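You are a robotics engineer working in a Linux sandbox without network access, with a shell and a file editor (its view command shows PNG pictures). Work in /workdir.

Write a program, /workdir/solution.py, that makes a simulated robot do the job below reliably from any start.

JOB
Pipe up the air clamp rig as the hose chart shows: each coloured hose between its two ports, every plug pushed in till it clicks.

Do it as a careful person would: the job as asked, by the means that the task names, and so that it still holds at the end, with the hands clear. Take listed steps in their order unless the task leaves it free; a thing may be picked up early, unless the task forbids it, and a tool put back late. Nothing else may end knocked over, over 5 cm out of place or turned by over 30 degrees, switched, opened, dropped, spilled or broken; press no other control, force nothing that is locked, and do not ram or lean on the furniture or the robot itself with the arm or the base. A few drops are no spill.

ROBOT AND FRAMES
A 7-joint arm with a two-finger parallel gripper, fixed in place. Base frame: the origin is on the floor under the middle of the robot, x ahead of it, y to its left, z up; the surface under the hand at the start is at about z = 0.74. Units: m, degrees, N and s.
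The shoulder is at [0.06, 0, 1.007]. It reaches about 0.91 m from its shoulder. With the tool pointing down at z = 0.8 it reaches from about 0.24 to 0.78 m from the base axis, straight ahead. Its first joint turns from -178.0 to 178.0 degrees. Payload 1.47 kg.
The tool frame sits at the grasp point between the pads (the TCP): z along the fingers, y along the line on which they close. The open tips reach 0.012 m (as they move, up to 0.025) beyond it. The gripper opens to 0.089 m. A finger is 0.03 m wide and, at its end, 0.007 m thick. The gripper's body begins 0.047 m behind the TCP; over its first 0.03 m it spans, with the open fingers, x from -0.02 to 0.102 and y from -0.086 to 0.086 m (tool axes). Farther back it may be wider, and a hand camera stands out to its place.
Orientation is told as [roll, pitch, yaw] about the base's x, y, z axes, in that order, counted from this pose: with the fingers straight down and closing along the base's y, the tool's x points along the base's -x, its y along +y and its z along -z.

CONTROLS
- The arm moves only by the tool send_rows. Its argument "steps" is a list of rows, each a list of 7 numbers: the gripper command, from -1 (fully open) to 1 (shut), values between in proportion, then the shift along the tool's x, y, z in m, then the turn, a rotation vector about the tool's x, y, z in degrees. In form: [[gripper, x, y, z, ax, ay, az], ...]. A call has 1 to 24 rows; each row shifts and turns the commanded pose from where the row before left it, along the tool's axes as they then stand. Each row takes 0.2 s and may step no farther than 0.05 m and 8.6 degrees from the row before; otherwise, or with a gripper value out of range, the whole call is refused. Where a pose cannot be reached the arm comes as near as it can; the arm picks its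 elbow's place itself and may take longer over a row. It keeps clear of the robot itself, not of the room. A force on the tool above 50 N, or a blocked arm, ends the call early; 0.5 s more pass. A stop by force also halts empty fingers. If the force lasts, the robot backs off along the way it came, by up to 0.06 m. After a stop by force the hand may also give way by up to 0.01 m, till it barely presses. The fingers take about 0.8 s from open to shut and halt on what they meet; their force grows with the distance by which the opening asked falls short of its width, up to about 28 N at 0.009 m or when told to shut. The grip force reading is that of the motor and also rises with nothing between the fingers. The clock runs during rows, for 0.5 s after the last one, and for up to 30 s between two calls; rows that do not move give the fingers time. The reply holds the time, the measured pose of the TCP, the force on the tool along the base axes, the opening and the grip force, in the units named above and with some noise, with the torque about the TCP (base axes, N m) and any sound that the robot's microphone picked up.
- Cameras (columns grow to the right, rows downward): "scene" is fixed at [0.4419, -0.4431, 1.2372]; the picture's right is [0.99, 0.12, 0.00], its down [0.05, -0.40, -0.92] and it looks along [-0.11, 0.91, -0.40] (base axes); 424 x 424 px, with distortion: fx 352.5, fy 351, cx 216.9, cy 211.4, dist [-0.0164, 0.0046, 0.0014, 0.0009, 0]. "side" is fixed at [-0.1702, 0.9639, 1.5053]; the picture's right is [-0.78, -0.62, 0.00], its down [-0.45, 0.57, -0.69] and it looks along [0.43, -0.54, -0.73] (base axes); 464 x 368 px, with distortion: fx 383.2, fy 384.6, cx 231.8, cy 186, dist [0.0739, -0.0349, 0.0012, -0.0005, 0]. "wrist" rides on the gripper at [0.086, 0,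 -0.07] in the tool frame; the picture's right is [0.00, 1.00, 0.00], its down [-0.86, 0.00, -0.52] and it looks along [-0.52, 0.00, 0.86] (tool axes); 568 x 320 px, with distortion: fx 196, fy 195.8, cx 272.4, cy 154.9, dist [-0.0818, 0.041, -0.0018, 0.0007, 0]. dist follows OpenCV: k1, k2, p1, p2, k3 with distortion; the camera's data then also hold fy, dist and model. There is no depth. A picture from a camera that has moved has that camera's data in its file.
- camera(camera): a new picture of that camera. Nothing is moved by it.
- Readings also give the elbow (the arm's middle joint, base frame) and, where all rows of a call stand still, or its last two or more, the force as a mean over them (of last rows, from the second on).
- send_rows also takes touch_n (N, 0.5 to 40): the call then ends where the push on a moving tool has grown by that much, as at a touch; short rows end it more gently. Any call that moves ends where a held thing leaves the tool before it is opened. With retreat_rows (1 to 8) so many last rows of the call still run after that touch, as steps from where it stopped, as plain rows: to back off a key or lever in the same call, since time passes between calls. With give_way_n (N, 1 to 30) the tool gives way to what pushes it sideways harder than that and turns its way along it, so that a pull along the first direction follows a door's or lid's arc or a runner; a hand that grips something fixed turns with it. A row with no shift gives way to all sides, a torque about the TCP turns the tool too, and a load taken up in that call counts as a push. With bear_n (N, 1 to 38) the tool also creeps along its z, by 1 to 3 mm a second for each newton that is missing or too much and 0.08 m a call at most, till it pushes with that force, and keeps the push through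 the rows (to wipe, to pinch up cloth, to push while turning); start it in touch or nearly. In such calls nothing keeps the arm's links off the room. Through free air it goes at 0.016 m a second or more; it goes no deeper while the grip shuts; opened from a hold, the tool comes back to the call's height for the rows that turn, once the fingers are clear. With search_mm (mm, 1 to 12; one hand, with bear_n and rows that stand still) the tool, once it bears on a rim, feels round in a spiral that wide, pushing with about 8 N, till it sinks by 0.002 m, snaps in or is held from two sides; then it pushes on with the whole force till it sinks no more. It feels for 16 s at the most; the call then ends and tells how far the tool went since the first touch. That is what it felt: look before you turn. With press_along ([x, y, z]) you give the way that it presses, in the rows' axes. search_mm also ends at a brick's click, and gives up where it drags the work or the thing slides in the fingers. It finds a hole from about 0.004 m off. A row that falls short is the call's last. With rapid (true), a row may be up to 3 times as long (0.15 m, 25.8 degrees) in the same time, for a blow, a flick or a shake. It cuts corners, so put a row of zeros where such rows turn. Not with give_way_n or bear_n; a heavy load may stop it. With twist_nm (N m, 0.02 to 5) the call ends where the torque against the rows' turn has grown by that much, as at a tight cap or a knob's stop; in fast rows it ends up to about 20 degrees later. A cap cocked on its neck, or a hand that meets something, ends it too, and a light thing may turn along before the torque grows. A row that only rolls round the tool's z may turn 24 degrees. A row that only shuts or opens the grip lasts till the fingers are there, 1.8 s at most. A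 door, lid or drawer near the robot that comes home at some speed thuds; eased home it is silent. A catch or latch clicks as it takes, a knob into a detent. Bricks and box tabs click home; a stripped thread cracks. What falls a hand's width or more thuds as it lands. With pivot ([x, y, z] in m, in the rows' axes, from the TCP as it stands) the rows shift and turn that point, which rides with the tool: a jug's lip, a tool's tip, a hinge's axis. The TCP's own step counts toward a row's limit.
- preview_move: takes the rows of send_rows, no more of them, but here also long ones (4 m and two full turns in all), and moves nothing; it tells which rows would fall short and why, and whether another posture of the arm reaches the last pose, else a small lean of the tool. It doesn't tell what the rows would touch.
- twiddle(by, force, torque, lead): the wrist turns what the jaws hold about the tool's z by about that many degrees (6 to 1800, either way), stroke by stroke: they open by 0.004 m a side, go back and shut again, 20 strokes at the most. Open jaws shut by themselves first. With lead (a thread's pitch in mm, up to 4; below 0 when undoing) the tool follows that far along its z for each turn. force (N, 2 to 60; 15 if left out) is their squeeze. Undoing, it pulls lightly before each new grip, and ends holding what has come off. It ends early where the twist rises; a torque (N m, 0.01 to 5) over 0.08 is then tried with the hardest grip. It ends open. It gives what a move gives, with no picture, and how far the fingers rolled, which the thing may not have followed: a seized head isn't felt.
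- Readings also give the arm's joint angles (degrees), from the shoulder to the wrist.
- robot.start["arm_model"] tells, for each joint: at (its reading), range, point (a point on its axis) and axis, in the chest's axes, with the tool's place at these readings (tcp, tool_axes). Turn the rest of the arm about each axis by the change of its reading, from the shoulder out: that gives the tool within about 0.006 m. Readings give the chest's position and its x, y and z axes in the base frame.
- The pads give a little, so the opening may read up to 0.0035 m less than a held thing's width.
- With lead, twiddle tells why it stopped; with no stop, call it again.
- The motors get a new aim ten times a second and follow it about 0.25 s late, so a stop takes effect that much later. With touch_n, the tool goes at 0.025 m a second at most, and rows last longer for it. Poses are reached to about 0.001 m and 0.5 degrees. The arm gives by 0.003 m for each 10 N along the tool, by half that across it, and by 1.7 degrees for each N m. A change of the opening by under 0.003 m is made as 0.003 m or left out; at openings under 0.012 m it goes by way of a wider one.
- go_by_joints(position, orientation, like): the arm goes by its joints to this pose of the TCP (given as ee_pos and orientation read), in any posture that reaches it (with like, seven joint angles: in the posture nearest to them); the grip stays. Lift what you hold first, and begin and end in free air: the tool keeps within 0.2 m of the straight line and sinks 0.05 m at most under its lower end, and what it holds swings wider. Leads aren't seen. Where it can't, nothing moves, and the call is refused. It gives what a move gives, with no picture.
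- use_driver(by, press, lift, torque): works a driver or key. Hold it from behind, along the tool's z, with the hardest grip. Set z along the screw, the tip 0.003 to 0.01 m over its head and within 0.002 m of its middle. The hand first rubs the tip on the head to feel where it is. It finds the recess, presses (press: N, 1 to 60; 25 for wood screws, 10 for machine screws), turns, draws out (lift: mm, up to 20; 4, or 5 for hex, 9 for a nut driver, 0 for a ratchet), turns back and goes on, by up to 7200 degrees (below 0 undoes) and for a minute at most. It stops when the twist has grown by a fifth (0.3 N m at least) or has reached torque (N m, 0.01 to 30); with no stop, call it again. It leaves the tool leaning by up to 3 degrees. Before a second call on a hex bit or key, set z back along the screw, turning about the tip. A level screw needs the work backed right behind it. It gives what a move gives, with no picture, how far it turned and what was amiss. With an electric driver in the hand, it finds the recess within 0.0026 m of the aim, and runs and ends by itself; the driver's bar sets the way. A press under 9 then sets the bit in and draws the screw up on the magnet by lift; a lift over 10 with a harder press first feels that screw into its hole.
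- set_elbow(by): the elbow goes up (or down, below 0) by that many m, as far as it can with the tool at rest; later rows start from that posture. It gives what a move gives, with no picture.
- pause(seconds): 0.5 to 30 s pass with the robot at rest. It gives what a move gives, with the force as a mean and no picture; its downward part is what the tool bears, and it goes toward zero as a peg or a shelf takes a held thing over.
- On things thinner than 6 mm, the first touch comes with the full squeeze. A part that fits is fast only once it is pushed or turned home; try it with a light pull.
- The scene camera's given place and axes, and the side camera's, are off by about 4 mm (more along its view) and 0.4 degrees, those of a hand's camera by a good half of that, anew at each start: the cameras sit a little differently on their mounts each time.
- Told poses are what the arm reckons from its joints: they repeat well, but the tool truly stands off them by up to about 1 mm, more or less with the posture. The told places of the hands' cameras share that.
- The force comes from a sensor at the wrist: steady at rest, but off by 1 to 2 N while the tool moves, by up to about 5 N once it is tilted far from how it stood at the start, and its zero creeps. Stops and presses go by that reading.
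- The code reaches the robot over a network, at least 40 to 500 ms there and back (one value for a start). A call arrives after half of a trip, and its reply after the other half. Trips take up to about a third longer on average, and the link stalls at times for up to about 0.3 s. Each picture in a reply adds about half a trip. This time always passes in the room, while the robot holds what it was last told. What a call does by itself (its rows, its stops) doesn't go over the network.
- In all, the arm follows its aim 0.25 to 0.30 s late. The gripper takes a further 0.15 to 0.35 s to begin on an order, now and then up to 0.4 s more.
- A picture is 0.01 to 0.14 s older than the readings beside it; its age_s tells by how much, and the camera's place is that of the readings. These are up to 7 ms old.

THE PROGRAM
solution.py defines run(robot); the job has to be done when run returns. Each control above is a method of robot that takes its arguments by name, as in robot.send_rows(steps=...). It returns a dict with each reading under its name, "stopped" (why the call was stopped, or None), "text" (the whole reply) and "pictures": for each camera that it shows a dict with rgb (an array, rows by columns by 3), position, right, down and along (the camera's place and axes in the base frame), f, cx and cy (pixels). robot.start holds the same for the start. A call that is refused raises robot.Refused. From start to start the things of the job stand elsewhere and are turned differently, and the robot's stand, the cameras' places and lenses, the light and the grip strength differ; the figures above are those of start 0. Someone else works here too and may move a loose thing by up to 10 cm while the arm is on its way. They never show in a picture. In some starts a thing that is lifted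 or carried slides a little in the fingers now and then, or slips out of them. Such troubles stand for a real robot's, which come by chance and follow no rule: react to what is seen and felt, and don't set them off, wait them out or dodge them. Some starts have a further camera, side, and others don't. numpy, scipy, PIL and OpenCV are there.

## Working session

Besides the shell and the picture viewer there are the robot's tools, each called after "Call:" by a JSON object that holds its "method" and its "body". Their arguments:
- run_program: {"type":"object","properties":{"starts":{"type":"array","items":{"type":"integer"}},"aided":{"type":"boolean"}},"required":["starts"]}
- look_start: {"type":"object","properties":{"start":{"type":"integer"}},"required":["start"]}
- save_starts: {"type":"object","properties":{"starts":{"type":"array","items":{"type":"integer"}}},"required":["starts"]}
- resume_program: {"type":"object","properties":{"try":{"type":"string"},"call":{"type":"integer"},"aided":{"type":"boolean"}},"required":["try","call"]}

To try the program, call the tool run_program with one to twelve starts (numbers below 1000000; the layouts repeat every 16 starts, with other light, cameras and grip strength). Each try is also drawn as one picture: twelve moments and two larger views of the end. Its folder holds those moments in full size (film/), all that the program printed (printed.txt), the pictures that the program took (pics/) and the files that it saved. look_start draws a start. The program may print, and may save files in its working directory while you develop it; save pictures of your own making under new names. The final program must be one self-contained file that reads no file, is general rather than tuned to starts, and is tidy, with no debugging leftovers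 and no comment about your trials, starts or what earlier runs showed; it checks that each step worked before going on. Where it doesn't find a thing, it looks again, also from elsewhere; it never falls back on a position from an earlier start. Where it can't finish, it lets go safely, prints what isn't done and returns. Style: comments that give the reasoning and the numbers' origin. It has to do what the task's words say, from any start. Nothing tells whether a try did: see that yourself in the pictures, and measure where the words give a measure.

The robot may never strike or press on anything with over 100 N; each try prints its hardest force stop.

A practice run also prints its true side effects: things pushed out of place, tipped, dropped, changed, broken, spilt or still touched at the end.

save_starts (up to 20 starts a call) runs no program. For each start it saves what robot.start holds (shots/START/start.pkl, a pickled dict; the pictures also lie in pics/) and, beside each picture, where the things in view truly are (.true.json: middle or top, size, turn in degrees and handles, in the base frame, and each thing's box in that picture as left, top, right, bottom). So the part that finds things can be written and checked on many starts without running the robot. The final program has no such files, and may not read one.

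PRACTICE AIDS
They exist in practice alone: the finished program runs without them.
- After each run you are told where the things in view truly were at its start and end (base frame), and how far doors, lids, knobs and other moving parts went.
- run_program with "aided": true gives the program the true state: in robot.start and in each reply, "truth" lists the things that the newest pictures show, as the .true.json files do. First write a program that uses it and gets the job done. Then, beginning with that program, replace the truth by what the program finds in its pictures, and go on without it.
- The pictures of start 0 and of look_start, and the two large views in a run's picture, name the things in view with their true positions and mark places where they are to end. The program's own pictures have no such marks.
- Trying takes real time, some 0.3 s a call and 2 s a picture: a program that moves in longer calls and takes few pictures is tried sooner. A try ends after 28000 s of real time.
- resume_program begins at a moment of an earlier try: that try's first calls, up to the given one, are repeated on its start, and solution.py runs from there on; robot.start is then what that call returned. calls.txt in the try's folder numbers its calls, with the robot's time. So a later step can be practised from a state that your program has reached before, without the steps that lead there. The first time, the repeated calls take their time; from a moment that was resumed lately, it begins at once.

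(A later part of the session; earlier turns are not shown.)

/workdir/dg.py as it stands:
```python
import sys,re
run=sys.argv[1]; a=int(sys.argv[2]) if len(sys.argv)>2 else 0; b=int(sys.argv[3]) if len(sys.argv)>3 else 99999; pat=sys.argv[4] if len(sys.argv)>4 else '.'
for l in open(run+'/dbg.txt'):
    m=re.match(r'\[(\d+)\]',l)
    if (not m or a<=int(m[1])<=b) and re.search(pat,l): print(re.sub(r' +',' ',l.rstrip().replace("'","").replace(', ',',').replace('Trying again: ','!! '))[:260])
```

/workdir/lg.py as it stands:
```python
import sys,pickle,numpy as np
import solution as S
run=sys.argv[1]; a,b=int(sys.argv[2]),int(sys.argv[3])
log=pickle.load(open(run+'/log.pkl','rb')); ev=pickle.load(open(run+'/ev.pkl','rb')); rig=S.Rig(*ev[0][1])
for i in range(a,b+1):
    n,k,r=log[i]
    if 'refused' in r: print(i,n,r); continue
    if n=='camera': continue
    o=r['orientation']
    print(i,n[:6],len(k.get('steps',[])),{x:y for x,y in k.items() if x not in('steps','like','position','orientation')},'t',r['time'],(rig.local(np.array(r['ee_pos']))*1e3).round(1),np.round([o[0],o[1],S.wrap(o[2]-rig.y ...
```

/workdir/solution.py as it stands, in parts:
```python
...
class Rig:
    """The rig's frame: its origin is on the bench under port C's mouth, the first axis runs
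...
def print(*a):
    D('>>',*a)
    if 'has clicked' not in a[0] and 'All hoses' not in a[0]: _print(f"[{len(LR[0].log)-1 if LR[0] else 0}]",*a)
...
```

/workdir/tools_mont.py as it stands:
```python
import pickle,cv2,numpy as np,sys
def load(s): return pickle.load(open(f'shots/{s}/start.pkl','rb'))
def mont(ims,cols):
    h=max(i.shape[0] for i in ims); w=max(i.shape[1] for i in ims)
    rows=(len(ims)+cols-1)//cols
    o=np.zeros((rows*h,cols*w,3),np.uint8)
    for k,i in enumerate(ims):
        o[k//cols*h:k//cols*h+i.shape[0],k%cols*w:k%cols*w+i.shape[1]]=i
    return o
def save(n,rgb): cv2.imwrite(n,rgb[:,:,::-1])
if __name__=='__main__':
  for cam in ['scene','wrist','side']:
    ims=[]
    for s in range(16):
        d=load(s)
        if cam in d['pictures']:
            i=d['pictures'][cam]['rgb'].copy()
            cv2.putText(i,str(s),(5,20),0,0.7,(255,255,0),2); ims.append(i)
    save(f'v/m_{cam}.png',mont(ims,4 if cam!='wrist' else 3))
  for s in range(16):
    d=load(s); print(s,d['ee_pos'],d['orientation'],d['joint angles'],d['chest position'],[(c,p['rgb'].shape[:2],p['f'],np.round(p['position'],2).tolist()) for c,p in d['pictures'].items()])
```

```bash
cd /workdir && python sc.py 019_start21:447 019_start21:657 019_start21:960 019_start21:1094 && python lg.py runs/019_start21 658 668 && python lg.py runs/019_start21 927 938 && python lg.py runs/019_start21 1029 1037
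```

```text
658 send_r 4 {} t 886.7 [  -7.9 -121.2  150.4] [ 0.2  0.  -8.3] F [0.5 0.8 0. ] gap 0.0236 0.0 J [52, 14, 3, 112, -1, 54, -161]  
659 send_r 1 {} t 887.9 [  -8.  -121.2  150.3] [ 0.2  0.1 -8.3] F [0.5 0.3 0.2] gap 0.0176 0.1 J [52, 14, 3, 112, -1, 54, -161]  
660 send_r 2 {} t 888.9 [ -4.9 -91.4 150.7] [-0.3 -0.2 -8.8] F [0.2 0.4 0.2] gap 0.0176 0.0 J [52, 19, 3, 105, -2, 56, -161]  
661 send_r 4 {'touch_n': 5} t 893.9 [ -4.3 -92.9  46.1] [ 0.1  0.1 -8.7] F [-0.1  0.4 -0.3] gap 0.0176 0.0 J [52, 29, 2, 110, -1, 42, -161]  
662 send_r 1 {} t 895.3 [ -4.4 -92.9  46.3] [ 0.1  0.1 -8.4] F [-0.1  0.6  0. ] gap 0.0048 28.4 J [52, 29, 2, 110, -2, 42, -162]  
663 send_r 2 {'touch_n': 5} t 896.3 [ -4.9 -92.7  51. ] [ 0.1  0.3 -8.4] F [-0.1 -1.8 -0.6] gap 0.0048 28.4 J [52, 28, 2, 110, -2, 42, -162]  
664 send_r 4 {'touch_n': 5} t 897.6 [-10.4 -93.5  52.6] [ 0.2 -0.4 -8.6] F [ 0.8  2.6 -0.4] gap 0.0048 28.2 J [52, 28, 3, 110, -2, 42, -160] stopped in row 1: the force on the tool changed by 
665 send_r 1 {} t 898.9 [ -9.8 -95.6  51.7] [-0.1  0.1 -8.6] F [0.4 1.5 0.1] gap 0.024 0.0 J [52, 28, 3, 110, -2, 42, -160]  
666 send_r 4 {} t 900.3 [ -9.6 -95.4 101.7] [-0.1  0.  -8.7] F [ 0.1  0.5 -0.1] gap 0.024 0.1 J [51, 23, 4, 109, -2, 49, -160]  
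667 send_r 3 {} t 901.5 [-10.1 -95.7 149.9] [-0.1  0.  -8.6] F [-0.1  0.3 -0.2] gap 0.024 0.1 J [51, 19, 4, 106, -2, 56, -160]  
668 send_r 3 {} t 902.6 [-1.000e-01 -1.603e+02  1.699e+02] [-0.1  0.  -0.1] F [-0.3  0.1 -0.1] gap 0.024 0.2 J [49, 6, 6, 120, -1, 54, -169]  
927 send_r 3 {} t 1275.3 [  65.2 -119.9  200.1] [ 0.5  0.  -6.1] F [-0.1  0.1  0.3] gap 0.024 0.1 J [40, 10, 7, 110, -1, 61, -171]  
928 go_by_ 0 {} t 1282.5 [  64.9 -119.4  199.6] [-0.1 -0.2 27.2] F [-0.1  0.2  0. ] gap 0.024 0.1 J [57, 10, -10, 110, 2, 60, 153]  
929 send_r 4 {} t 1284.6 [  69.  -170.1  151. ] [0.  0.2 9.6] F [-0.3  0.4 -0.1] gap 0.024 0.1 J [58, 4, -11, 125, 1, 51, 171]  
930 send_r 1 {} t 1286.6 [  69.  -170.1  151. ] [0.  0.2 9.6] F [-0.2  0.3 -0. ] gap 0.018 0.0 J [58, 4, -11, 125, 1, 51, 171]  
931 send_r 2 {} t 1287.8 [  65.1 -140.9  150.3] [0.  0.1 7.8] F [-0.3  0.3  0.2] gap 0.018 0.0 J [57, 10, -11, 119, 2, 52, 173]  
932 send_r 5 {'touch_n': 5} t 1293.6 [  65.4 -139.7   25.8] [0.  0.1 7.8] F [-0.4  0.5  0.2] gap 0.018 0.0 J [56, 24, -9, 123, 6, 34, 170]  
933 send_r 1 {} t 1295.0 [  65.4 -139.7   25.8] [0.  0.1 7.8] F [-0.3  0.5  0.2] gap 0.0056 28.2 J [56, 24, -9, 123, 6, 34, 170]  
934 send_r 2 {'touch_n': 5} t 1296.0 [  64.1 -140.6   31.3] [0.  0.1 7.8] F [ 0.1 -0.6 -0.7] gap 0.0056 27.7 J [56, 23, -9, 123, 6, 35, 170]  
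935 send_r 4 {'touch_n': 5} t 1297.2 [  66.1 -143.7   31.8] [-0.1 -0.3  7.6] F [ 0.1 -0.8 -0.5] gap 0.0056 27.6 J [56, 22, -9, 124, 6, 34, 170] stopped in row 1: the force on the tool changed by 
936 send_r 1 {} t 1298.6 [  65.6 -142.7   31.7] [-0.1 -0.3  7.6] F [ 0.  -0.3 -0.1] gap 0.0244 0.0 J [56, 22, -9, 124, 6, 34, 170]  
937 send_r 4 {} t 1300.0 [  65.8 -143.1   81.3] [-0.1 -0.3  7.6] F [ 0.1  0.5 -0.4] gap 0.0244 0.0 J [57, 16, -10, 123, 4, 41, 172]  
938 send_r 3 {} t 1301.2 [  66.1 -143.3  151.2] [0.2 0.1 7.6] F [ 0.2  0.4 -0.2] gap 0.0244 0.0 J [57, 9, -10, 119, 2, 52, 173]  
1029 send_r 7 {} t 1432.1 [ 60.8 -81.8 149.6] [-0.1  0.2 -5.6] F [-0.3  0.6  0.1] gap 0.0244 0.0 J [47, 20, 1, 104, 0, 56, -172]  
1030 send_r 1 {} t 1433.4 [ 60.4 -81.8 150.5] [-0.1  0.2 -5.6] F [-0.3  0.5 -0. ] gap 0.0276 0.0 J [47, 20, 1, 104, 0, 56, -172]  
1031 send_r 3 {} t 1434.6 [ 61.4 -62.2 150.1] [ 0.2 -5.   1. ] F [-0.4  0.5 -0.3] gap 0.0276 0.0 J [37, 20, 11, 105, -5, 50, -176]  
1032 send_r 5 {'touch_n': 5} t 1440.3 [ 60.4 -52.   27.6] [-0.2 -5.1  1. ] F [-0.2  0.9 -0.1] gap 0.0276 0.0 J [34, 35, 14, 107, -14, 35, -169]  
1033 send_r 1 {} t 1441.5 [ 57.8 -52.1  27.8] [-0.2 -5.2  1.3] F [-2.   0.7 -0.1] gap 0.0148 27.9 J [34, 35, 14, 107, -14, 35, -169]  
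1034 send_r 2 {'touch_n': 5} t 1442.7 [ 57.4 -52.3  29. ] [-0.3 -4.9  1.5] F [-2.1  1.4 -1.3] gap 0.0148 28.0 J [34, 34, 14, 106, -14, 36, -170] stopped in row 2: the force on the tool changed by 
1035 send_r 1 {} t 1443.9 [ 58.2 -52.5  29.5] [-0.3 -4.9  1.5] F [-0.9  0.8 -0.6] gap 0.0236 0.1 J [34, 34, 14, 106, -14, 36, -170]  
1036 send_r 4 {} t 1445.5 [ 58.7 -57.3  79.9] [-0.3 -4.9  1.5] F [-0.4  0.6 -0.2] gap 0.0236 0.0 J [32, 28, 17, 107, -12, 42, -171]  
1037 send_r 3 {} t 1446.7 [ 58.7 -57.5 149.4] [ 0.2 -0.3  1.5] F [-0.2  0.2 -0.1] gap 0.0236 0.1 J [31, 25, 19, 98, -9, 58, -173]  
```

View /workdir/v/a.png

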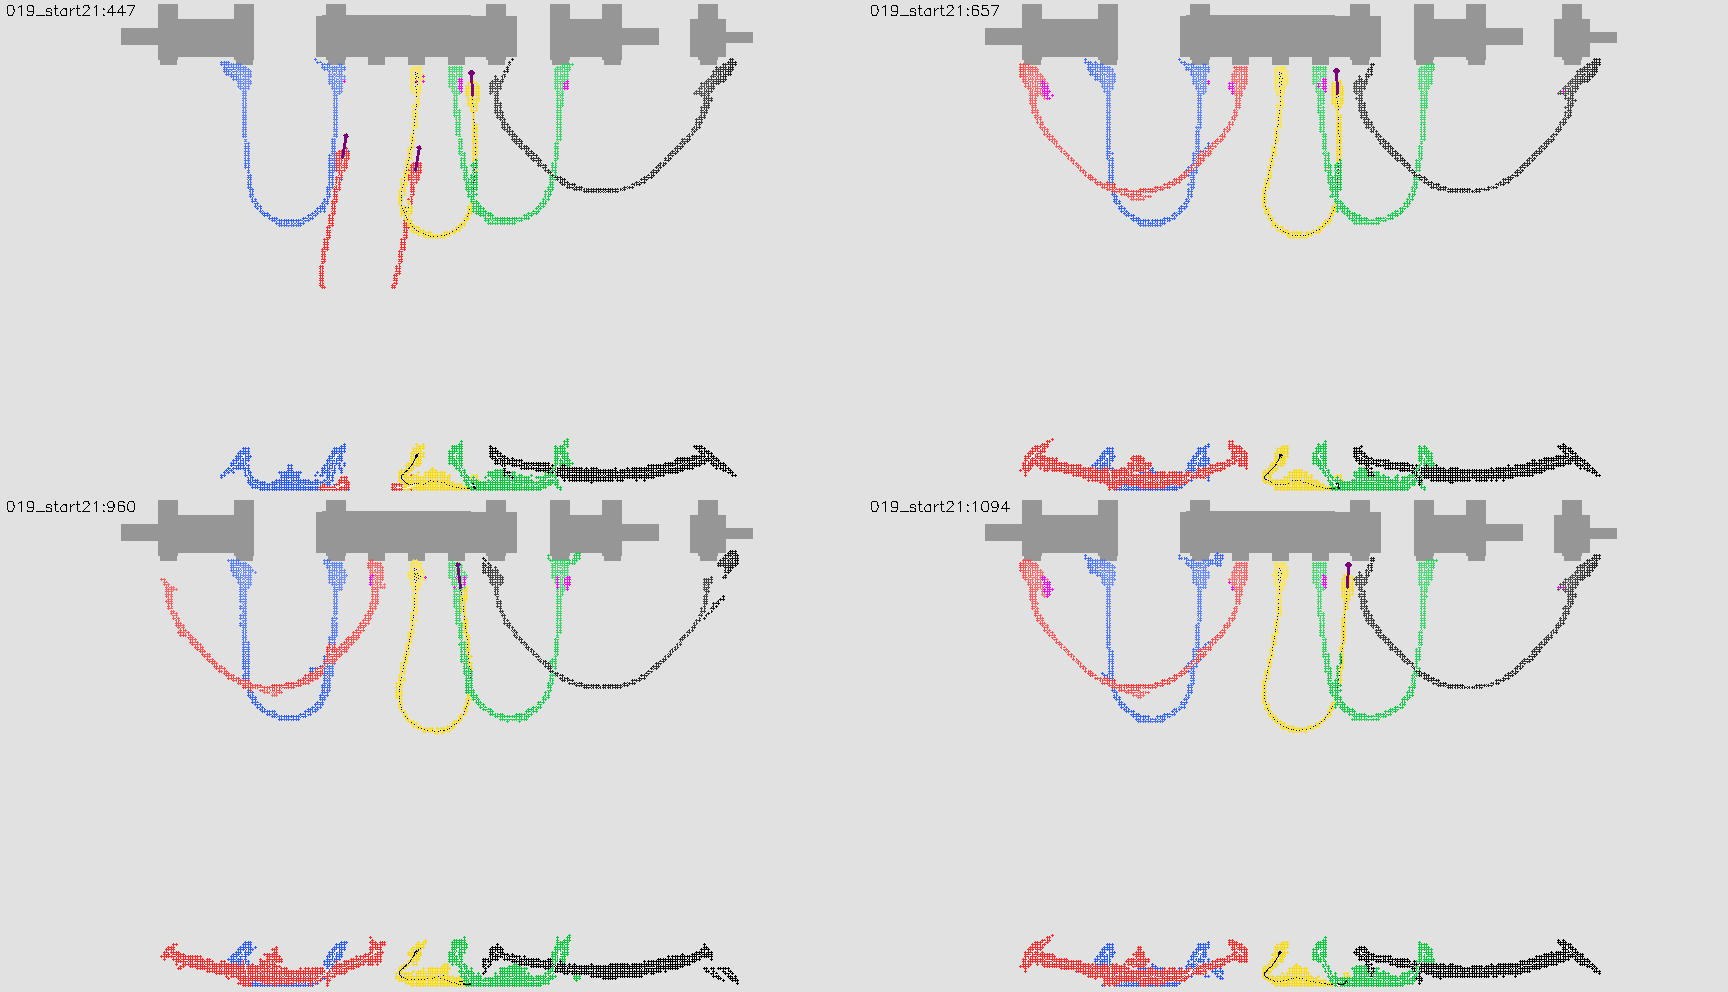

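```bash
cd /workdir && cat > t18.py <<'E'
import sys,pickle,numpy as np,glob
import solution as S
for run in sys.argv[1:]:
    log=pickle.load(open(run+'/log.pkl','rb')); ev=pickle.load(open(run+'/ev.pkl','rb')); rig=S.Rig(*ev[0][1])
    print(run)
    for i,(n,k,r) in enumerate(log):
        if r.get('stopped') and k.get('touch_n'):
            p=log[i-1][2]
            print(i,k.get('touch_n'),len(k['steps']),'grip',k['steps'][0][0],'mv',(rig.axes@(np.array(r['ee_pos'])-p['ee_pos'])*1e3).round(),'F0',(rig.axes@np.array(p.get('mean force',p['wrist_force']))).round(1),'F',(rig.axes@np.array(r.get('mean force',r['wrist_force']))).round(1),r['stopped'][:200])
E
python t18.py runs/019_start21 runs/019_start24 runs/019_start28 runs/019_start29 runs/019_start19| cut -c1-260
```

```text
runs/019_start21
518 5 3 grip 0.3912063134160091 mv [  0.   1. -55.] F0 [0.4 0.1 0.4] F [0.2 0.4 0.4] stopped in row 2: the force on the tool changed by as much as was asked; the commanded pose now lies on the row's line, as far along as the tool got
664 5 4 grip 1.0 mv [-6. -1.  2.] F0 [-0.1 -1.8 -0.6] F [ 0.8  2.6 -0.4] stopped in row 1: the force on the tool changed by as much as was asked; the commanded pose now lies on the row's line, as far along as the tool got
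715 5 5 grip 0.5941375422773393 mv [   1.   -0. -118.] F0 [-0.1  0.5  0.1] F [0.5 0.5 1.7] stopped in row 5: the force on the tool changed by as much as was asked; the commanded pose now lies on the row's line, as far along as the tool got
772 5 4 grip 1.0 mv [ 0. -0.  1.] F0 [-0.6  0.9 -2.4] F [-0.1  3.3 -2.3] stopped in row 1: the force on the tool changed by as much as was asked; the commanded pose now lies on the row's line, as far along as the tool got
825 5 2 grip 1.0 mv [1. 0. 2.] F0 [-0.2  0.3  0.1] F [-0.8  1.  -2.9] stopped in row 2: the force on the tool changed by as much as was asked; the commanded pose now lies on the row's line, as far along as the tool got
879 5 3 grip 1.0 mv [-4. -1.  2.] F0 [ 0.  -0.8  0. ] F [-0.   2.7  0. ] stopped in row 1: the force on the tool changed by as much as was asked; the commanded pose now lies on the row's line, as far along as the tool got
935 5 4 grip 1.0 mv [ 2. -3.  1.] F0 [ 0.1 -0.6 -0.7] F [ 0.1 -0.8 -0.5] stopped in row 1: the force on the tool changed by as much as was asked; the commanded pose now lies on the row's line, as far along as the tool got
969 5 3 grip 1.0 mv [-1. -2.  1.] F0 [-0.2 -1.1 -0.4] F [0.5 2.5 0.2] stopped in row 1: the force on the tool changed by as much as was asked; the commanded pose now lies on the row's line, as far along as the tool got
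1001 5 3 grip 1.0 mv [-4. -7.  1.] F0 [-0.3 -2.1 -0.8] F [-0.1 -2.1 -0.9] stopped in row 1: the force on the tool changed by as much as was asked; the commanded pose now lies on the row's line, as far along as the tool got
1034 5 2 grip 1.0 mv [-0. -0.  1.] F0 [-2.   0.7 -0.1] F [-2.1  1.4 -1.3] stopped in row 2: the force on the tool changed by as much as was asked; the commanded pose now lies on the row's line, as far along as the tool got
1067 5 2 grip 1.0 mv [-18. -32.   3.] F0 [-0.7 -0.1 -1.2] F [ 0.4  2.8 -0.4] stopped in row 2: the force on the tool changed by as much as was asked; the commanded pose now lies on the row's line, as far along as the tool got
1123 5 4 grip 1.0 mv [-4. -1.  2.] F0 [-0.9 -1.6 -0.4] F [ 0.2  3.3 -0.5] stopped in row 1: the force on the tool changed by as much as was asked; the commanded pose now lies on the row's line, as far along as the tool got
1177 5 4 grip 1.0 mv [-4. -1.  2.] F0 [-0.1 -1.4 -0.7] F [ 0.5  3.7 -0.5] stopped in row 1: the force on the tool changed by as much as was asked; the commanded pose now lies on the row's line, as far along as the tool got
runs/019_start24
726 5 4 grip 1.0 mv [ 7. -1.  2.] F0 [ 0.8 -1.8  0.4] F [-1.7  1.4  0.8] stopped in row 1: the force on the tool changed by as much as was asked; the commanded pose now lies on the row's line, as far along as the tool got
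757 5 4 grip 1.0 mv [ 81. -28.   1.] F0 [ 0.  -1.1  0.4] F [-2.5  0.2  0.9] stopped in row 4: the force on the tool changed by as much as was asked; the commanded pose now lies on the row's line, as far along as the tool got
844 5 4 grip 1.0 mv [-3. -0.  1.] F0 [-0.2 -0.2 -0.5] F [ 0.6  1.8 -0.6] stopped in row 1: the force on the tool changed by as much as was asked; the commanded pose now lies on the row's line, as far along as the tool got
896 5 4 grip 1.0 mv [-0. -0. -0.] F0 [-0.2  0.2 -3.1] F [ 0.1  1.9 -3. ] stopped in row 1: the force on the tool changed by as much as was asked; the commanded pose now lies on the row's line, as far along as the tool got
952 5 4 grip 1.0 mv [-4. -0.  3.] F0 [-0.4 -2.8 -0.3] F [ 0.4  1.4 -0.3] stopped in row 1: the force on the tool changed by as much as was asked; the commanded pose now lies on the row's line, as far along as the tool got
984 5 3 grip 1.0 mv [ 0. -1.  1.] F0 [-0.1 -1.8  0. ] F [0.4 1.  0.6] stopped in row 1: the force on the tool changed by as much as was asked; the commanded pose now lies on the row's line, as far along as the tool got
1036 5 3 grip 1.0 mv [-3. -1.  2.] F0 [-0.2 -2.9  0.1] F [0.8 0.9 0.4] stopped in row 1: the force on the tool changed by as much as was asked; the commanded pose now lies on the row's line, as far along as the tool got
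1068 5 4 grip 1.0 mv [-0. -2.  1.] F0 [ 0.1 -1.   0.1] F [ 0.1 -0.1  0.1] stopped in row 1: the force on the tool changed by as much as was asked; the commanded pose now lies on the row's line, as far along as the tool got
1102 5 4 grip 1.0 mv [ 0. -2.  1.] F0 [ 0.  -1.3  0.1] F [ 0.  -0.8  0.1] stopped in row 1: the force on the tool changed by as much as was asked; the commanded pose now lies on the row's line, as far along as the tool got
1154 5 3 grip 1.0 mv [-4. -2.  1.] F0 [-0.2 -3.6 -0.3] F [1.  1.3 0.3] stopped in row 1: the force on the tool changed by as much as was asked; the commanded pose now lies on the row's line, as far along as the tool got
1214 5 3 grip 1.0 mv [-28.  11.  -1.] F0 [ 0.1 -1.  -0.1] F [ 2.8 -3.8 -0.2] stopped in row 3: the force on the tool changed by as much as was asked; the commanded pose now lies on the row's line, as far along as the tool got
runs/019_start28
476 5 11 grip 1.0 mv [-56.   5.   0.] F0 [ 1.1 -0.1 -0.4] F [ 3.   1.1 -0.9] stopped in row 2: the force on the tool changed by as much as was asked; the commanded pose now lies on the row's line, as far along as the tool got
519 5 6 grip 1.0 mv [-97.  27.  -1.] F0 [ 1.1 -0.7 -0.8] F [ 4.5 -1.1 -0.6] stopped in row 4: the force on the tool changed by as much as was asked; the commanded pose now lies on the row's line, as far along as the tool got
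563 5 6 grip 1.0 mv [-97.  27.   1.] F0 [ 0.7 -0.7 -1. ] F [ 4.2 -0.4 -0.7] stopped in row 4: the force on the tool changed by as much as was asked; the commanded pose now lies on the row's line, as far along as the tool got
772 5 10 grip 1.0 mv [-39. -21.   3.] F0 [ 0.6 -1.1 -0.4] F [1.  1.4 0.1] stopped in row 6: the force on the tool changed by as much as was asked; the commanded pose now lies on the row's line, as far along as the tool got
runs/019_start29
575 5 7 grip 1.0 mv [-83. -24.   1.] F0 [0.1 0.3 0.2] F [3.1 0.8 0.3] stopped in row 3: the force on the tool changed by as much as was asked; the commanded pose now lies on the row's line, as far along as the tool got
576 5 2 grip 1.0 mv [  0.   2. -10.] F0 [3.1 0.8 0.3] F [ 3.3 -1.6  2. ] stopped in row 1: the force on the tool changed by as much as was asked; the commanded pose now lies on the row's line, as far along as the tool got
692 5 4 grip 1.0 mv [11.  5.  1.] F0 [ 1.  -1.3 -0.5] F [-2.1  1.1 -0.3] stopped in row 1: the force on the tool changed by as much as was asked; the commanded pose now lies on the row's line, as far along as the tool got
782 5 4 grip 1.0 mv [-0. -1.  1.] F0 [-0.2 -1.3 -4.9] F [ 0.4  1.6 -5.2] stopped in row 1: the force on the tool changed by as much as was asked; the commanded pose now lies on the row's line, as far along as the tool got
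834 5 3 grip 1.0 mv [-4. -1.  1.] F0 [ 0.3 -0.4 -0.8] F [ 1.1  2.8 -0.9] stopped in row 1: the force on the tool changed by as much as was asked; the commanded pose now lies on the row's line, as far along as the tool got
888 5 3 grip 1.0 mv [-5. -2.  3.] F0 [-0.1 -2.4 -0.5] F [0.8 2.3 0. ] stopped in row 1: the force on the tool changed by as much as was asked; the commanded pose now lies on the row's line, as far along as the tool got
918 5 3 grip 1.0 mv [-1. -2.  2.] F0 [-0.4 -2.7 -1.3] F [0.8 1.8 0. ] stopped in row 1: the force on the tool changed by as much as was asked; the commanded pose now lies on the row's line, as far along as the tool got
950 5 2 grip 1.0 mv [-4. -2.  2.] F0 [ 0.6 -1.7 -0.9] F [ 0.1  1.3 -0.3] stopped in row 1: the force on the tool changed by as much as was asked; the commanded pose now lies on the row's line, as far along as the tool got
986 5 4 grip 1.0 mv [-1. -2.  1.] F0 [ 0.4 -1.6 -0.5] F [-0.7  2.4 -0.5] stopped in row 1: the force on the tool changed by as much as was asked; the commanded pose now lies on the row's line, as far along as the tool got
1022 5 4 grip 1.0 mv [-1. -2.  2.] F0 [ 0.4 -1.5 -0.4] F [-0.2  1.9 -0.1] stopped in row 1: the force on the tool changed by as much as was asked; the commanded pose now lies on the row's line, as far along as the tool got
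1053 5 5 grip 0.5941375422773393 mv [  -1.   -1. -124.] F0 [ 0.1 -0.4 -0.2] F [ 0.3 -0.1  0. ] stopped in row 5: the force on the tool changed by as much as was asked; the commanded pose now lies on the row's line, as far along as the tool got
runs/019_start19
401 5 3 grip 1.0 mv [ 0. -0. 45.] F0 [ 0.3  0.1 -0.2] F [ 0.4  0.1 -0.3] stopped in row 3: the held thing left the tool; the commanded pose is now the measured one
648 5 3 grip 1.0 mv [-3. -2.  3.] F0 [ 0.  -2.  -0.7] F [ 0.6  2.3 -0.2] stopped in row 1: the force on the tool changed by as much as was asked; the commanded pose now lies on the row's line, as far along as the tool got
```

```bash
cd /workdir && ls runs | tr '\n' ' '; cat > t19.py <<'E'
import sys,re,glob,numpy as np
NAMES=("CLAMP 1", "CLAMP 2", "VALVE A", "VALVE B", "VALVE C", "VALVE D", "VALVE P","EJECTOR 3", "EJECTOR 4", "REGULATOR OUT")
U=[-310,-215,-100,-50,0,50,100,180,245,365]
rows=[]
for run in sorted(sum([glob.glob('runs/'+p+'*') for p in sys.argv[1:]],[])):
    try: L=open(run+'/dbg.txt').read().split('\n')
    except: continue
    seated=[];last={};pend=None;cnt={};rec={}
    for l in L:
        if 'SURVEY' in l:
            cur={}
            for c,a,b,z,y in re.findall(r'(\w+) \[(-?\d+), (-?\d+), (-?\d+)\] y(-?\d+)',l): cur.setdefault(c,[]).append((int(a),int(b),int(y)))
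            if pend: pend['after']=cur.get(pend['c']); pend=None
            last=cur
        m=re.search(r'The (\w+) hose has clicked into (.*)\.',l)
        if m:
            c,p=m[1],NAMES.index(m[2])
            if c not in rec: pend=rec[c]=dict(run=run[5:],c=c,p=p,before=last.get(c),seated=list(seated),steps=0,after=None); rows.append(pend)
            else: rec[c]['done']=True
            seated.append(p)
        if 'DRAW' in l or 'Trying' in l:
            for r in rec.values():
                if 'done' not in r: r['steps']+=1
for r in sorted(rows,key=lambda r:r['p']):
    a=r['after'][0] if r['after'] else None
    print(r['run'],r['c'][:3],U[r['p']],'mate',a and (a[0]-U[r['p']],*a[1:]),'near',a and min([abs(U[s]-a[0]) for s in r['seated']]+[999]),'steps',r['steps'],'' if 'done' in r else 'FAIL',''.join(map(str,r['seated'])))
E
python t19.py 010 011 012 013 019
```

```text
002_start0 003_start0 004_start0 005_start0 006_start1 006_start10 006_start14 006_start2 006_start4 006_start6 006_start7 006_start9 007_start14 008_start14 009_start14 009_start2 009_start7 010_start1 010_start4 011_start1 011_start4 012_start1 012_start4 013_start0 013_start14 013_start2 013_start9 014_start2 015_start2 016_start0 017_start14 018_start14 019_start19 019_start21 019_start23 019_start24 019_start28 019_start29 012_start1 red -310 mate (221, -182, -68) near 11 steps 1  84921576
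013_start0 red -310 mate (172, -81, -34) near 138 steps 0  576984
013_start14 red -310 mate (126, -65, -18) near 184 steps 0  759684
013_start2 red -310 mate (132, -58, -19) near 999 steps 0  
019_start23 red -310 mate (118, -70, -17) near 23 steps 0  7519842
019_start24 red -310 mate (186, -144, -56) near 174 steps 0  75
019_start28 red -310 mate (195, -143, -57) near 15 steps 2  75968142
012_start4 blu -215 mate (33, -10, 34) near 182 steps 9  8479
013_start14 blu -215 mate (92, -51, -8) near 73 steps 0  75968403
013_start2 blu -215 mate (6, -30, 34) near 101 steps 4  03
013_start9 blu -215 mate (43, -28, 17) near 999 steps 0  
019_start19 blu -215 mate (1, -40, 34) near 164 steps 11  9678453
019_start21 blu -215 mate (62, -30, 7) near 999 steps 0  
019_start23 blu -215 mate (122, -132, -34) near 143 steps 3  75
019_start28 blu -215 mate (13, -28, 31) near 252 steps 4  75968
012_start1 blu -100 mate (-165, -93, 39) near 265 steps 0  849
013_start0 blu -100 mate (-179, -111, 47) near 31 steps 6  57698403
019_start24 blu -100 mate (-178, -94, 42) near 32 steps 4  7503694
019_start29 blu -100 mate (-152, -98, 37) near 58 steps 3  9675430
012_start4 red -50 mate (-138, -151, 47) near 27 steps 10 FAIL 84791
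013_start9 red -50 mate (-52, -173, 4) near 2 steps 4  12
019_start19 red -50 mate (-141, -67, 25) near 191 steps 10  967845
019_start21 red -50 mate (-124, -92, 31) near 41 steps 0  1275964
019_start29 red -50 mate (-145, -81, 30) near 195 steps 0  96754
013_start9 yel 0 mate (184, -90, -40) near 4 steps 3  12375
019_start21 yel 0 mate (71, -39, 3) near 21 steps 27 FAIL 127596
019_start24 yel 0 mate (69, -39, 3) near 19 steps 25  750369
019_start29 yel 0 mate (76, -38, -2) near 24 steps 19  9675
012_start1 gre 50 mate (154, -32, -14) near 41 steps 1  84921
013_start0 gre 50 mate (92, -42, -4) near 999 steps 0  
013_start2 gre 50 mate (186, -132, -51) near 9 steps 88 FAIL 031849
013_start0 bla 100 mate (150, -76, -29) near 70 steps 0  57
013_start9 bla 100 mate (176, -96, -41) near 31 steps 0  12375480
019_start24 bla 100 mate (186, -101, -46) near 106 steps 0  7503
011_start4 gre 180 mate (-161, -83, 33) near 226 steps 3 FAIL 8
012_start4 gre 180 mate (-161, -82, 32) near 19 steps 5  84
013_start14 gre 180 mate (-109, -53, 9) near 999 steps 0  
013_start9 gre 180 mate (-141, -77, 18) near 89 steps 0  123
019_start19 gre 180 mate (-102, -68, 16) near 22 steps 0  96
019_start21 gre 180 mate (-73, -39, -2) near 207 steps 0  12
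019_start23 gre 180 mate (-109, -49, 6) near 999 steps 0  
019_start24 gre 180 mate (-152, -132, 49) near 999 steps 2  
019_start28 gre 180 mate (-73, -39, -2) near 999 steps 0  
019_start29 gre 180 mate (-189, -177, 66) near 109 steps 0  96
011_start1 yel 245 mate (-246, -58, 40) near 999 steps 5 FAIL 
011_start4 yel 245 mate (-177, -86, 29) near 999 steps 4 FAIL 
012_start1 yel 245 mate (-243, -71, 37) near 999 steps 0  
012_start4 yel 245 mate (-175, -86, 29) near 999 steps 0  
013_start0 yel 245 mate (-213, -131, 53) near 18 steps 0  5769
013_start14 yel 245 mate (-217, -152, 55) near 22 steps 0  7596
013_start2 yel 245 mate (-154, -66, 21) near 141 steps 0  031
019_start19 yel 245 mate (-194, -112, 42) near 49 steps 0  967
019_start23 yel 245 mate (-226, -133, 49) near 31 steps 0  7519
019_start28 yel 245 mate (-233, -54, 36) near 38 steps 0  7596
012_start1 bla 365 mate (-140, -118, 38) near 20 steps 6  84
012_start4 bla 365 mate (-130, -105, 38) near 10 steps 2  847
013_start14 bla 365 mate (-58, -30, -9) near 127 steps 0  75
013_start2 bla 365 mate (-197, -122, 47) near 77 steps 0  03184
019_start19 bla 365 mate (-143, -115, 42) near 999 steps 0  
019_start21 bla 365 mate (-146, -114, 43) near 39 steps 0  1275
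019_start23 bla 365 mate (-244, -148, -119) near 59 steps 3  751
019_start28 bla 365 mate (-54, -25, -13) near 131 steps 0  75
019_start29 bla 365 mate (-89, -52, 2) near 999 steps 0  
```

```bash
cd /workdir && python dg.py runs/019_start24 0 2000 'SURVEY|DRAW|PIPE|!!|>>' | sed 's/t=[0-9]* mem=[0-9]* cpu=[0-9]*//; s/MISSING \[\]//' | cut -c1-150 | grep -v clicked
```

```text
[49] SURVEY  blue [-319,-63,7] y-32 r-0 | blue [-396,-13,7] y-31 r-1 | red [-204,-106,7] y-28 r-0 | red [-122,-148,7] y-28 r-1 | yellow [44,-76,7] y36
[49] PIPE green [181,-170,7] y-3 r0 -> EJECTOR 3 [0.5,-1.0,0.0]
[107] SURVEY  blue [-318,-63,7] y-34 r1 | red [-122,-148,7] y-27 r-1 | red [-204,-106,7] y-28 r1 | yellow [-30,-132,6] y37 r-1 | yellow [44,-76,7] y36
[107] PIPE black [381,-76,7] y9 r-0 -> REGULATOR OUT [0.0,-1.0,0.0]
[182] >> !! the plug doesnt find the bore.
[211] >> The black plug is not in REGULATOR OUT.
[211] SURVEY  blue [-318,-64,8] y-34 r1 | red [-122,-148,7] y-27 r-1 | red [-204,-106,7] y-28 r-0 | yellow [44,-76,7] y37 r0 | yellow [-30,-132,6] y36
[211] PIPE green [28,-132,7] y49 r-1 -> VALVE D [1.0,-1.0,15.0]
[262] >> !! no click at VALVE D.
[287] SURVEY  blue [-318,-63,8] y-33 r0 | blue [-395,-14,8] y-29 r-2 | red [-122,-148,7] y-27 r-1 | red [-204,-106,7] y-28 r-0 | yellow [-30,-132,6] y
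[331] SURVEY  blue [-319,-63,7] y-32 r-1 | blue [-396,-13,7] y-32 r-1 | red [-204,-106,7] y-27 r-0 | red [-123,-148,7] y-27 r-1 | yellow [-30,-132,6] 
[331] PIPE red [-204,-106,7] y-27 r-0 -> CLAMP 1 [1.0,0.0,15.0]
[388] SURVEY  blue [-396,-13,7] y-32 r-1 | blue [-319,-63,7] y-33 r-0 | red [-124,-144,7] y-56 r-0 | yellow [-30,-132,6] y36 r-1 | yellow [43,-76,6] y
[388] PIPE red [-124,-144,7] y-56 r-0 -> VALVE B [0.0,0.0,0.0]
[441] SURVEY  blue [-396,-13,7] y-32 r-1 | blue [-319,-64,7] y-32 r-0 | yellow [-30,-132,6] y37 r0 | yellow [43,-76,6] y37 r-0 | black [269,-69,7] y13
[441] PIPE black [269,-69,7] y13 r2 -> VALVE P [0.8,-1.0,0.0]
[517] SURVEY  blue [-396,-14,8] y-29 r-2 | blue [-319,-64,8] y-32 r-0 | yellow [-30,-132,6] y37 r-1 | yellow [43,-76,7] y37 r0 | black [286,-101,7] y-
[517] PIPE black [286,-101,7] y-46 r-1 -> REGULATOR OUT [3.8,-1.0,0.0]
[572] SURVEY  blue [-318,-64,8] y-32 r-0 | yellow [-30,-132,6] y37 r-2 | yellow [44,-77,7] y37 r0 MISSING [blue]
[572] PIPE yellow [-30,-132,6] y37 r-2 -> VALVE C [1.0,-1.0,15.0]
[628] SURVEY  blue [-395,-14,8] y-29 r-2 | blue [-318,-64,8] y-32 r-0 | yellow [69,-39,7] y3 r2 
[628] DRAW [-341,-99,26] y-29 ro0 p0 gap18 bite2.4 in0 [-22. -34. 0.] 0 0
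[661] SURVEY  blue [-326,-93,7] y-41 r-1 | blue [-396,-14,7] y-35 r-0 | yellow [69,-38,7] y4 r2 
[661] PIPE blue [-326,-93,7] y-41 r-1 -> VALVE A [0.0,0.0,0.0]
[717] SURVEY  blue [-278,-94,7] y42 r0 | yellow [69,-37,7] y3 r1 
[717] DRAW [-255,-119,26] y42 ro0 p0 gap18 bite2.4 in0 [ 57. -17. 0.] -18 -1
[726] >> !! the hose has caught on something.
[750] SURVEY  blue [-268,-91,8] y39 r-1 | yellow [69,-38,7] y2 r3 
[750] DRAW [-265,-95,26] y39 ro0 p0 gap39 bite6.2 in0 [ 84. -32. 0.] -16 -1
[757] >> !! the hose has caught on something.
[782] SURVEY  blue [-230,-58,7] y22 r-0 | yellow [69,-39,7] y3 r2 
[782] PIPE blue [-230,-58,7] y22 r-0 -> CLAMP 2 [0.5,0.0,0.0]
[837] SURVEY  yellow [69,-37,6] y4 r1 
[837] DRAW [-4,-86,52] y-8 ro0 p0 gap18 bite9.0 in0 [-75. -50. 0.] 0 0
[844] >> !! the hose has caught on something.
[867] SURVEY  yellow [71,-35,6] y0 r0 
[889] SURVEY  yellow [71,-35,7] y0 r1 
[889] DRAW [-3,-68,55] y-8 ro0 p0 gap18 bite9.0 in0 [-25. -86. 0.] 0 0
[896] >> !! the hose has caught on something.
[921] SURVEY  yellow [71,-35,7] y1 r1 
[945] SURVEY  yellow [71,-35,7] y0 r1 
[945] DRAW [-8,-102,49] y-11 ro0 p0 gap18 bite9.0 in0 [-68. -59. 0.] 0 0
[952] >> !! the hose has caught on something.
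[977] SURVEY  yellow [71,-34,6] y-1 r-1 
[977] DRAW [-20,-152,40] y-10 ro0 p0 gap18 bite9.0 in0 [-13. -59. 0.] 0 0
[984] >> !! the hose has caught on something.
[1007] SURVEY  yellow [71,-34,7] y-3 r0 
[1029] SURVEY  yellow [70,-34,7] y-3 r1 
[1029] DRAW [-23,-149,37] y-11 ro0 p0 gap18 bite9.0 in0 [-38. -47. 0.] 0 0
[1036] >> !! the hose has caught on something.
[1059] SURVEY  yellow [70,-35,7] y-6 r1 
[1059] DRAW [59,-137,26] y-7 ro0 p0 gap18 bite2.4 in0 [-10. -89. 0.] 0 0
[1068] >> !! the hose has caught on something.
[1095] SURVEY  yellow [71,-38,7] y-7 r2 
[1095] DRAW [60,-131,26] y-9 ro0 p0 gap18 bite2.4 in0 [ 28. -86. 0.] 0 0
[1102] >> !! the hose has caught on something.
[1125] SURVEY  yellow [75,-40,7] y-9 r1 
[1147] SURVEY  yellow [74,-40,7] y-9 r1 
[1147] DRAW [-26,-142,40] y-17 ro0 p0 gap18 bite9.0 in0 [-42. -43. 0.] 0 0
[1154] >> !! the hose has caught on something.
[1177] SURVEY  yellow [75,-41,7] y-10 r2 
[1177] DRAW [46,-187,26] y-29 ro0 p0 gap18 bite2.4 in0 [-24. -32. 0.] 0 0
[1207] SURVEY  yellow [86,-80,7] y-23 r0 
[1207] DRAW [85,-84,26] y-23 ro0 p-0 gap21 bite5.5 in0 [-37. 15. 0.] 0 0
[1214] >> !! the hose has caught on something.
[1237] SURVEY  yellow [61,-64,6] y-14 r1 
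[1237] DRAW [32,-170,26] y-18 ro0 p0 gap18 bite2.4 in0 [-11. -39. 0.] 0 0
[1267] SURVEY  yellow [93,-104,7] y-36 r-0 
[1267] PIPE yellow [93,-104,7] y-36 r-0 -> EJECTOR 4 [1.4,0.0,-15.0]
[1322] SURVEY  
[1322] >> All hoses are piped up as the chart shows.
```

```bash
cd /workdir && python dg.py runs/019_start29 400 2000 'SURVEY|DRAW|PIPE|!!|>>' | sed 's/t=[0-9]* mem=[0-9]* cpu=[0-9]*//; s/MISSING \[\]//' | cut -c1-150 | grep -v clicked
```

```text
[400] SURVEY  blue [-416,-94,7] y-33 r-0 | blue [-339,-144,7] y-33 r-0 | red [-195,-81,7] y30 r0 | yellow [76,-38,5] y-2 r-2 
[400] PIPE red [-195,-81,7] y30 r0 -> CLAMP 1 [2.0,0.0,15.0]
[458] SURVEY  blue [-416,-94,7] y-33 r0 | blue [-339,-144,7] y-32 r-1 | yellow [76,-38,5] y-2 r-3 
[458] PIPE blue [-416,-94,7] y-33 r0 -> CLAMP 2 [0.0,0.0,0.0]
[573] >> !! the plug doesnt find the bore.
[599] >> The blue plug is not in CLAMP 2.
[599] SURVEY  blue [-287,-75,41] y-4 r11 | blue [-217,-59,7] y4 r0 | yellow [76,-38,6] y-2 r-2 
[599] PIPE blue [-217,-59,7] y4 r0 -> VALVE A [0.0,0.0,0.0]
[651] SURVEY  blue [-252,-98,7] y37 r1 | yellow [76,-39,6] y-1 r-2 
[651] DRAW [-169,-205,26] y42 ro0 p0 gap18 bite2.4 in0 [-34. 21. 0.] 0 -1
[685] SURVEY  blue [-287,-77,7] y40 r2 | yellow [76,-38,6] y-2 r-1 
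[685] DRAW [-255,-113,26] y40 ro0 p0 gap18 bite2.4 in0 [88. 19. 0.] -17 -1
[692] >> !! the hose has caught on something.
[716] SURVEY  blue [-265,-65,7] y34 r1 | yellow [76,-38,6] y-2 r-0 
[716] PIPE blue [-265,-65,7] y34 r1 -> CLAMP 2 [1.4,0.0,0.0]
[775] SURVEY  yellow [76,-38,5] y-3 r-4 
[775] DRAW [-1,-61,52] y-4 ro0 p0 gap18 bite9.0 in0 [-35. -83. 0.] 0 0
[782] >> !! the hose has caught on something.
[805] SURVEY  yellow [77,-38,6] y-3 r-2 
[827] SURVEY  yellow [77,-38,6] y-2 r-0 
[827] DRAW [-6,-99,49] y-10 ro0 p0 gap18 bite9.0 in0 [-48. -35. 0.] 0 0
[834] >> !! the hose has caught on something.
[857] SURVEY  yellow [77,-37,5] y-4 r-3 
[881] SURVEY  yellow [77,-36,5] y-3 r-1 
[881] DRAW [-19,-149,34] y-12 ro0 p0 gap18 bite9.0 in0 [-39. -46. 0.] 0 0
[888] >> !! the hose has caught on something.
[911] SURVEY  yellow [77,-37,6] y-7 r-2 
[911] DRAW [-21,-142,34] y-14 ro0 p0 gap18 bite9.0 in0 [-19. -57. 0.] 0 0
[918] >> !! the hose has caught on something.
[941] SURVEY  yellow [77,-37,6] y-6 r-1 
[941] DRAW [64,-148,26] y-2 ro0 p0 gap18 bite2.4 in0 [-21. -34. 0.] 0 0
[950] >> !! the hose has caught on something.
[977] SURVEY  yellow [69,-38,6] y-1 r1 
[977] DRAW [62,-127,26] y-9 ro0 p0 gap18 bite2.4 in0 [ -7. -90. 0.] 0 0
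[986] >> !! the hose has caught on something.
[1013] SURVEY  yellow [75,-39,5] y-8 r-2 
[1013] DRAW [61,-138,26] y-7 ro0 p0 gap18 bite2.4 in0 [-13. -89. 0.] 0 0
[1022] >> !! the hose has caught on something.
[1049] SURVEY  yellow [74,-41,5] y-6 r-1 
[1049] DRAW [53,-187,26] y-26 ro0 p0 gap18 bite2.4 in0 [ -6. -40. 0.] 0 0
[1079] SURVEY  yellow [103,-122,7] y-45 r-1 
[1079] PIPE yellow [103,-122,7] y-45 r-1 -> EJECTOR 4 [1.4,0.0,-15.0]
[1135] SURVEY  
[1135] >> All hoses are piped up as the chart shows.
```

```bash
cd /workdir && cat >> t19.py <<'E'
print('----')
out=[]
for r in rows:
    if not r['after'] or not r['before'] or len(r['before'])<2: continue
    side={0:1,1:1,2:-1,3:-1,4:1,5:1,6:1,7:-1,8:-1,9:-1}[r['p']]
    b=sorted(r['before'],key=lambda x:side*x[0]); a=r['after'][0]
    out.append((side*(b[1][0]-U[r['p']]),b[1][1],-side*b[1][2],side*(a[0]-U[r['p']]),a[1],-side*a[2],r['c'],r['steps']))
for o in sorted(out): print(*o,end=' | ')
E
python t19.py 010 011 012 013 019 | sed -n '/----/,$p'
```

```text
----
-121 -8 -36 6 -30 -34 blue 4 | -75 -195 30 92 -51 8 blue 0 | -71 -162 -33 13 -28 -31 blue 4 | -41 -165 -14 43 -28 -17 blue 0 | -36 -15 -5 1 -40 -34 blue 11 | 23 -75 22 58 -30 -9 black 0 | 33 -3 -34 33 -10 -34 blue 9 | 35 -73 12 71 -39 -3 yellow 27 | 37 -187 -12 124 -92 31 red 0 | 41 -82 10 76 -38 2 yellow 19 | 42 -16 -17 54 -25 -13 black 0 | 43 -36 2 62 -30 -7 blue 0 | 44 -209 -5 122 -132 34 blue 3 | 44 -91 -47 73 -39 -2 green 0 | 44 -77 -37 69 -39 -3 yellow 25 | 48 -176 -4 52 -173 4 red 4 | 57 -168 -30 102 -68 16 green 0 | 58 -61 -16 73 -39 -2 green 0 | 85 -163 12 143 -115 42 black 0 | 89 -55 -21 89 -52 2 black 0 | 90 -75 -8 109 -49 6 green 0 | 98 -174 3 152 -132 49 green 2 | 108 -123 34 130 -105 38 black 2 | 109 8 -34 92 -42 4 green 0 | 111 -51 13 109 -53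 9 green 0 | 112 -160 -11 146 -114 43 black 0 | 118 -176 -31 140 -118 38 black 6 | 119 -68 27 118 -70 17 red 0 | 126 -157 13 138 -151 47 red 10 | 127 -67 -8 126 -65 18 red 0 | 140 -80 18 141 -77 18 green 0 | 149 -64 12 141 -67 25 red 10 | 159 -36 8 154 -32 14 green 1 | 161 -66 10 154 -66 21 yellow 0 | 162 -84 18 161 -83 33 green 3 | 163 -84 16 161 -82 32 green 5 | 168 -19 -7 132 -58 19 red 0 | 174 -137 11 186 -132 51 green 88 | 174 -83 9 172 -81 34 red 0 | 175 -106 10 197 -122 47 black 0 | 177 -170 18 189 -177 66 green 0 | 177 -88 2 175 -86 29 yellow 0 | 177 -88 3 177 -86 29 yellow 4 | 187 -148 27 186 -144 56 red 0 | 187 -75 -4 152 -98 37 blue 3 | 202 -121 -41 244 -148 -119 black 3 | 204 -85 6 184 -90 40 yellow 3 | 206 -27 -16 150 -76 29 black 0 | 209 -24 -35 145 -81 30 red 0 | 255 -49 1 165 -93 39 blue 0 | 276 -79 -16 194 -112 42 yellow 0 | 280 -73 -4 186 -101 46 black 0 | 296 -14 -35 178 -94 42 blue 4 | 301 -17 -17 176 -96 41 black 0 | 302 -97 -33 226 -133 49 yellow 0 | 321 -53 10 246 -58 40 yellow 5 | 322 -53 10 243 -71 37 yellow 0 | 324 -43 -11 179 -111 47 blue 6 | 327 -129 7 217 -152 55 yellow 0 | 336 -38 -35 213 -131 53 yellow 0 | 381 -50 -3 233 -54 36 yellow 0 | 418 -148 21 195 -143 57 red 2 | 473 -199 9 221 -182 68 red 1 | 
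```

```bash
cd /workdir && python dg.py runs/019_start19 380 2000 'SURVEY|DRAW|PIPE|!!|>>' | sed 's/t=[0-9]* mem=[0-9]* cpu=[0-9]*//; s/MISSING \[\]//' | cut -c1-150 | grep -v clicked; python dg.py runs/019_start28 300 2000 'SURVEY|DRAW|PIPE|!!|>>' | sed 's/t=[0-9]* mem=[0-9]* cpu=[0-9]*//; s/MISSING \[\]//' | cut -c1-190 | grep -v clicked
```

```text
[386] SURVEY  blue [-342,-24,8] y4 r3 | blue [-251,-15,7] y5 r2 | red [-107,-50,6] y12 r0 | red [-197,-69,6] y12 r1 
[386] PIPE red [-197,-69,6] y12 r1 -> CLAMP 1 [1.5,0.0,15.0]
[401] >> !! the hose slipped out.
[424] SURVEY  blue [-342,-24,7] y5 r1 | blue [-251,-15,8] y6 r2 | red [-199,-64,7] y12 r1 | red [-107,-51,7] y12 r1 
[424] PIPE red [-107,-51,7] y12 r1 -> VALVE B [0.0,0.0,0.0]
[495] SURVEY  blue [-251,-15,8] y5 r2 | blue [-342,-24,7] y6 r1 | red [-191,-67,7] y25 r0 
[495] PIPE blue [-342,-24,7] y6 r1 -> CLAMP 2 [0.0,0.0,0.0]
[550] SURVEY  blue [-214,-40,7] y34 r-0 | red [-186,-61,7] y25 r2 
[550] DRAW [-165,-107,26] y26 ro0 p0 gap18 bite2.4 in0 [ 49. -35. 0.] -10 0
[555] >> !! the fingers shut to 10.1 mm.
[579] SURVEY  blue [-210,-33,7] y31 r0 | red [-182,-58,7] y24 r1 
[579] DRAW [-169,-91,26] y26 ro0 p0 gap18 bite2.4 in0 [40. -6. 0.] 0 -1
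[586] >> !! the fingers shut to 10.1 mm.
[610] SURVEY  blue [-208,-30,7] y31 r0 | red [-179,-56,7] y23 r1 
[610] DRAW [-154,-126,26] y27 ro0 p0 gap18 bite2.4 in0 [ 7. -90. 0.] 0 -1
[615] >> !! the fingers shut to 10.4 mm.
[639] SURVEY  blue [-208,-30,7] y30 r1 | red [-180,-56,7] y24 r1 
[639] DRAW [-223,-175,26] y17 ro0 p0 gap18 bite8.4 in0 [-31. -51. 0.] 0 0
[648] >> !! the hose has caught on something.
[671] SURVEY  blue [-203,-32,7] y25 r2 | red [-180,-56,7] y24 r1 
[671] DRAW [-124,-183,26] y27 ro0 p0 gap18 bite2.4 in0 [ -1. -40. 0.] 0 0
[704] SURVEY  blue [-203,-29,7] y26 r1 | red [-155,-94,7] y32 r0 
[704] DRAW [-135,-125,26] y32 ro0 p0 gap18 bite2.4 in0 [60. 2. 0.] -18 -1
[738] SURVEY  blue [-203,-28,7] y26 r0 | red [-117,-50,7] y5 r0 
[738] PIPE red [-117,-50,7] y5 r0 -> CLAMP 1 [1.5,0.0,15.0]
[799] SURVEY  blue [-202,-28,7] y26 r1 
[799] DRAW [-174,-87,26] y23 ro0 p0 gap18 bite2.4 in0 [ 17. -36. 0.] 0 0
[829] SURVEY  blue [-156,-25,7] y3 r1 
[829] PIPE blue [-156,-25,7] y3 r1 -> VALVE A [0.0,0.0,0.0]
[883] SURVEY  
[883] >> All hoses are piped up as the chart shows.
[327] SURVEY  blue [-363,-211,7] y33 r1 | blue [-286,-162,7] y33 r0 | red [141,-178,7] y-14 r-0 | yellow [12,-54,7] y36 r-1 MISSING [red]
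[327] PIPE blue [-363,-211,7] y33 r1 -> CLAMP 2 [0.0,0.0,0.0]
[385] SURVEY  blue [-202,-28,8] y31 r1 | red [119,-174,9] y-42 r-10 | yellow [12,-54,7] y35 r-1 MISSING [red]
[385] PIPE yellow [12,-54,7] y35 r-1 -> VALVE C [1.5,-1.0,15.0]
[459] SURVEY  blue [-202,-28,7] y31 r1 | red [78,-126,15] y-25 r-9 MISSING [red]
[459] PIPE red [78,-126,15] y-25 r-9 -> CLAMP 1 [1.5,0.0,15.0]
[476] >> !! the hose has caught on something.
[503] SURVEY  blue [-201,-28,8] y31 r1 | red [113,-143,7] y-13 r-1 | red [80,-128,16] y-34 r-0 
[503] PIPE red [113,-143,7] y-13 r-1 -> VALVE B [0.0,0.0,0.0]
[519] >> !! the hose has caught on something.
[549] SURVEY  blue [-201,-28,7] y31 r1 | red [114,-141,7] y-15 r-2 | red [51,-111,27] y-24 r5 
[549] PIPE red [114,-141,7] y-15 r-2 -> VALVE B [0.0,0.0,0.0]
[563] >> !! the hose has caught on something.
[588] SURVEY  blue [-201,-28,8] y30 r2 | red [115,-138,7] y-17 r1 MISSING [red]
[588] DRAW [-163,-96,26] y26 ro0 p0 gap18 bite2.4 in0 [ 3. -40. 0.] 0 0
[619] SURVEY  blue [-152,-16,7] y8 r0 | red [115,-138,7] y-18 r-1 | red [51,-101,22] y-25 r0 
[619] PIPE blue [-152,-16,7] y8 r0 -> VALVE A [0.0,0.0,0.0]
[677] SURVEY  red [115,-138,7] y-17 r0 | red [51,-101,23] y-26 r-1 
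[677] DRAW [14,-172,26] y-28 ro0 p0 gap18 bite5.4 in0 [-71. -55. 0.] 0 0
[707] SURVEY  red [-64,-149,7] y12 r-1 | red [108,-148,7] y-21 r-1 
[707] PIPE red [-64,-149,7] y12 r-1 -> CLAMP 1 [1.0,0.0,15.0]
[765] SURVEY  red [-115,-143,7] y-57 r2 
[765] DRAW [-144,-162,26] y-57 ro0 p0 gap18 bite2.4 in0 [-76. -49. 0.] 70 0
[772] >> !! the hose has caught on something.
[795] SURVEY  red [-160,-89,7] y-37 r-1 
[795] PIPE red [-160,-89,7] y-37 r-1 -> VALVE B [0.0,0.0,0.0]
[851] SURVEY  
[851] >> All hoses are piped up as the chart shows.
```

```bash
cd /workdir && python sc.py 019_start19:550 019_start19:639 019_start28:327 019_start28:459 019_start28:503 019_start28:677
```

```text
(no output)
```

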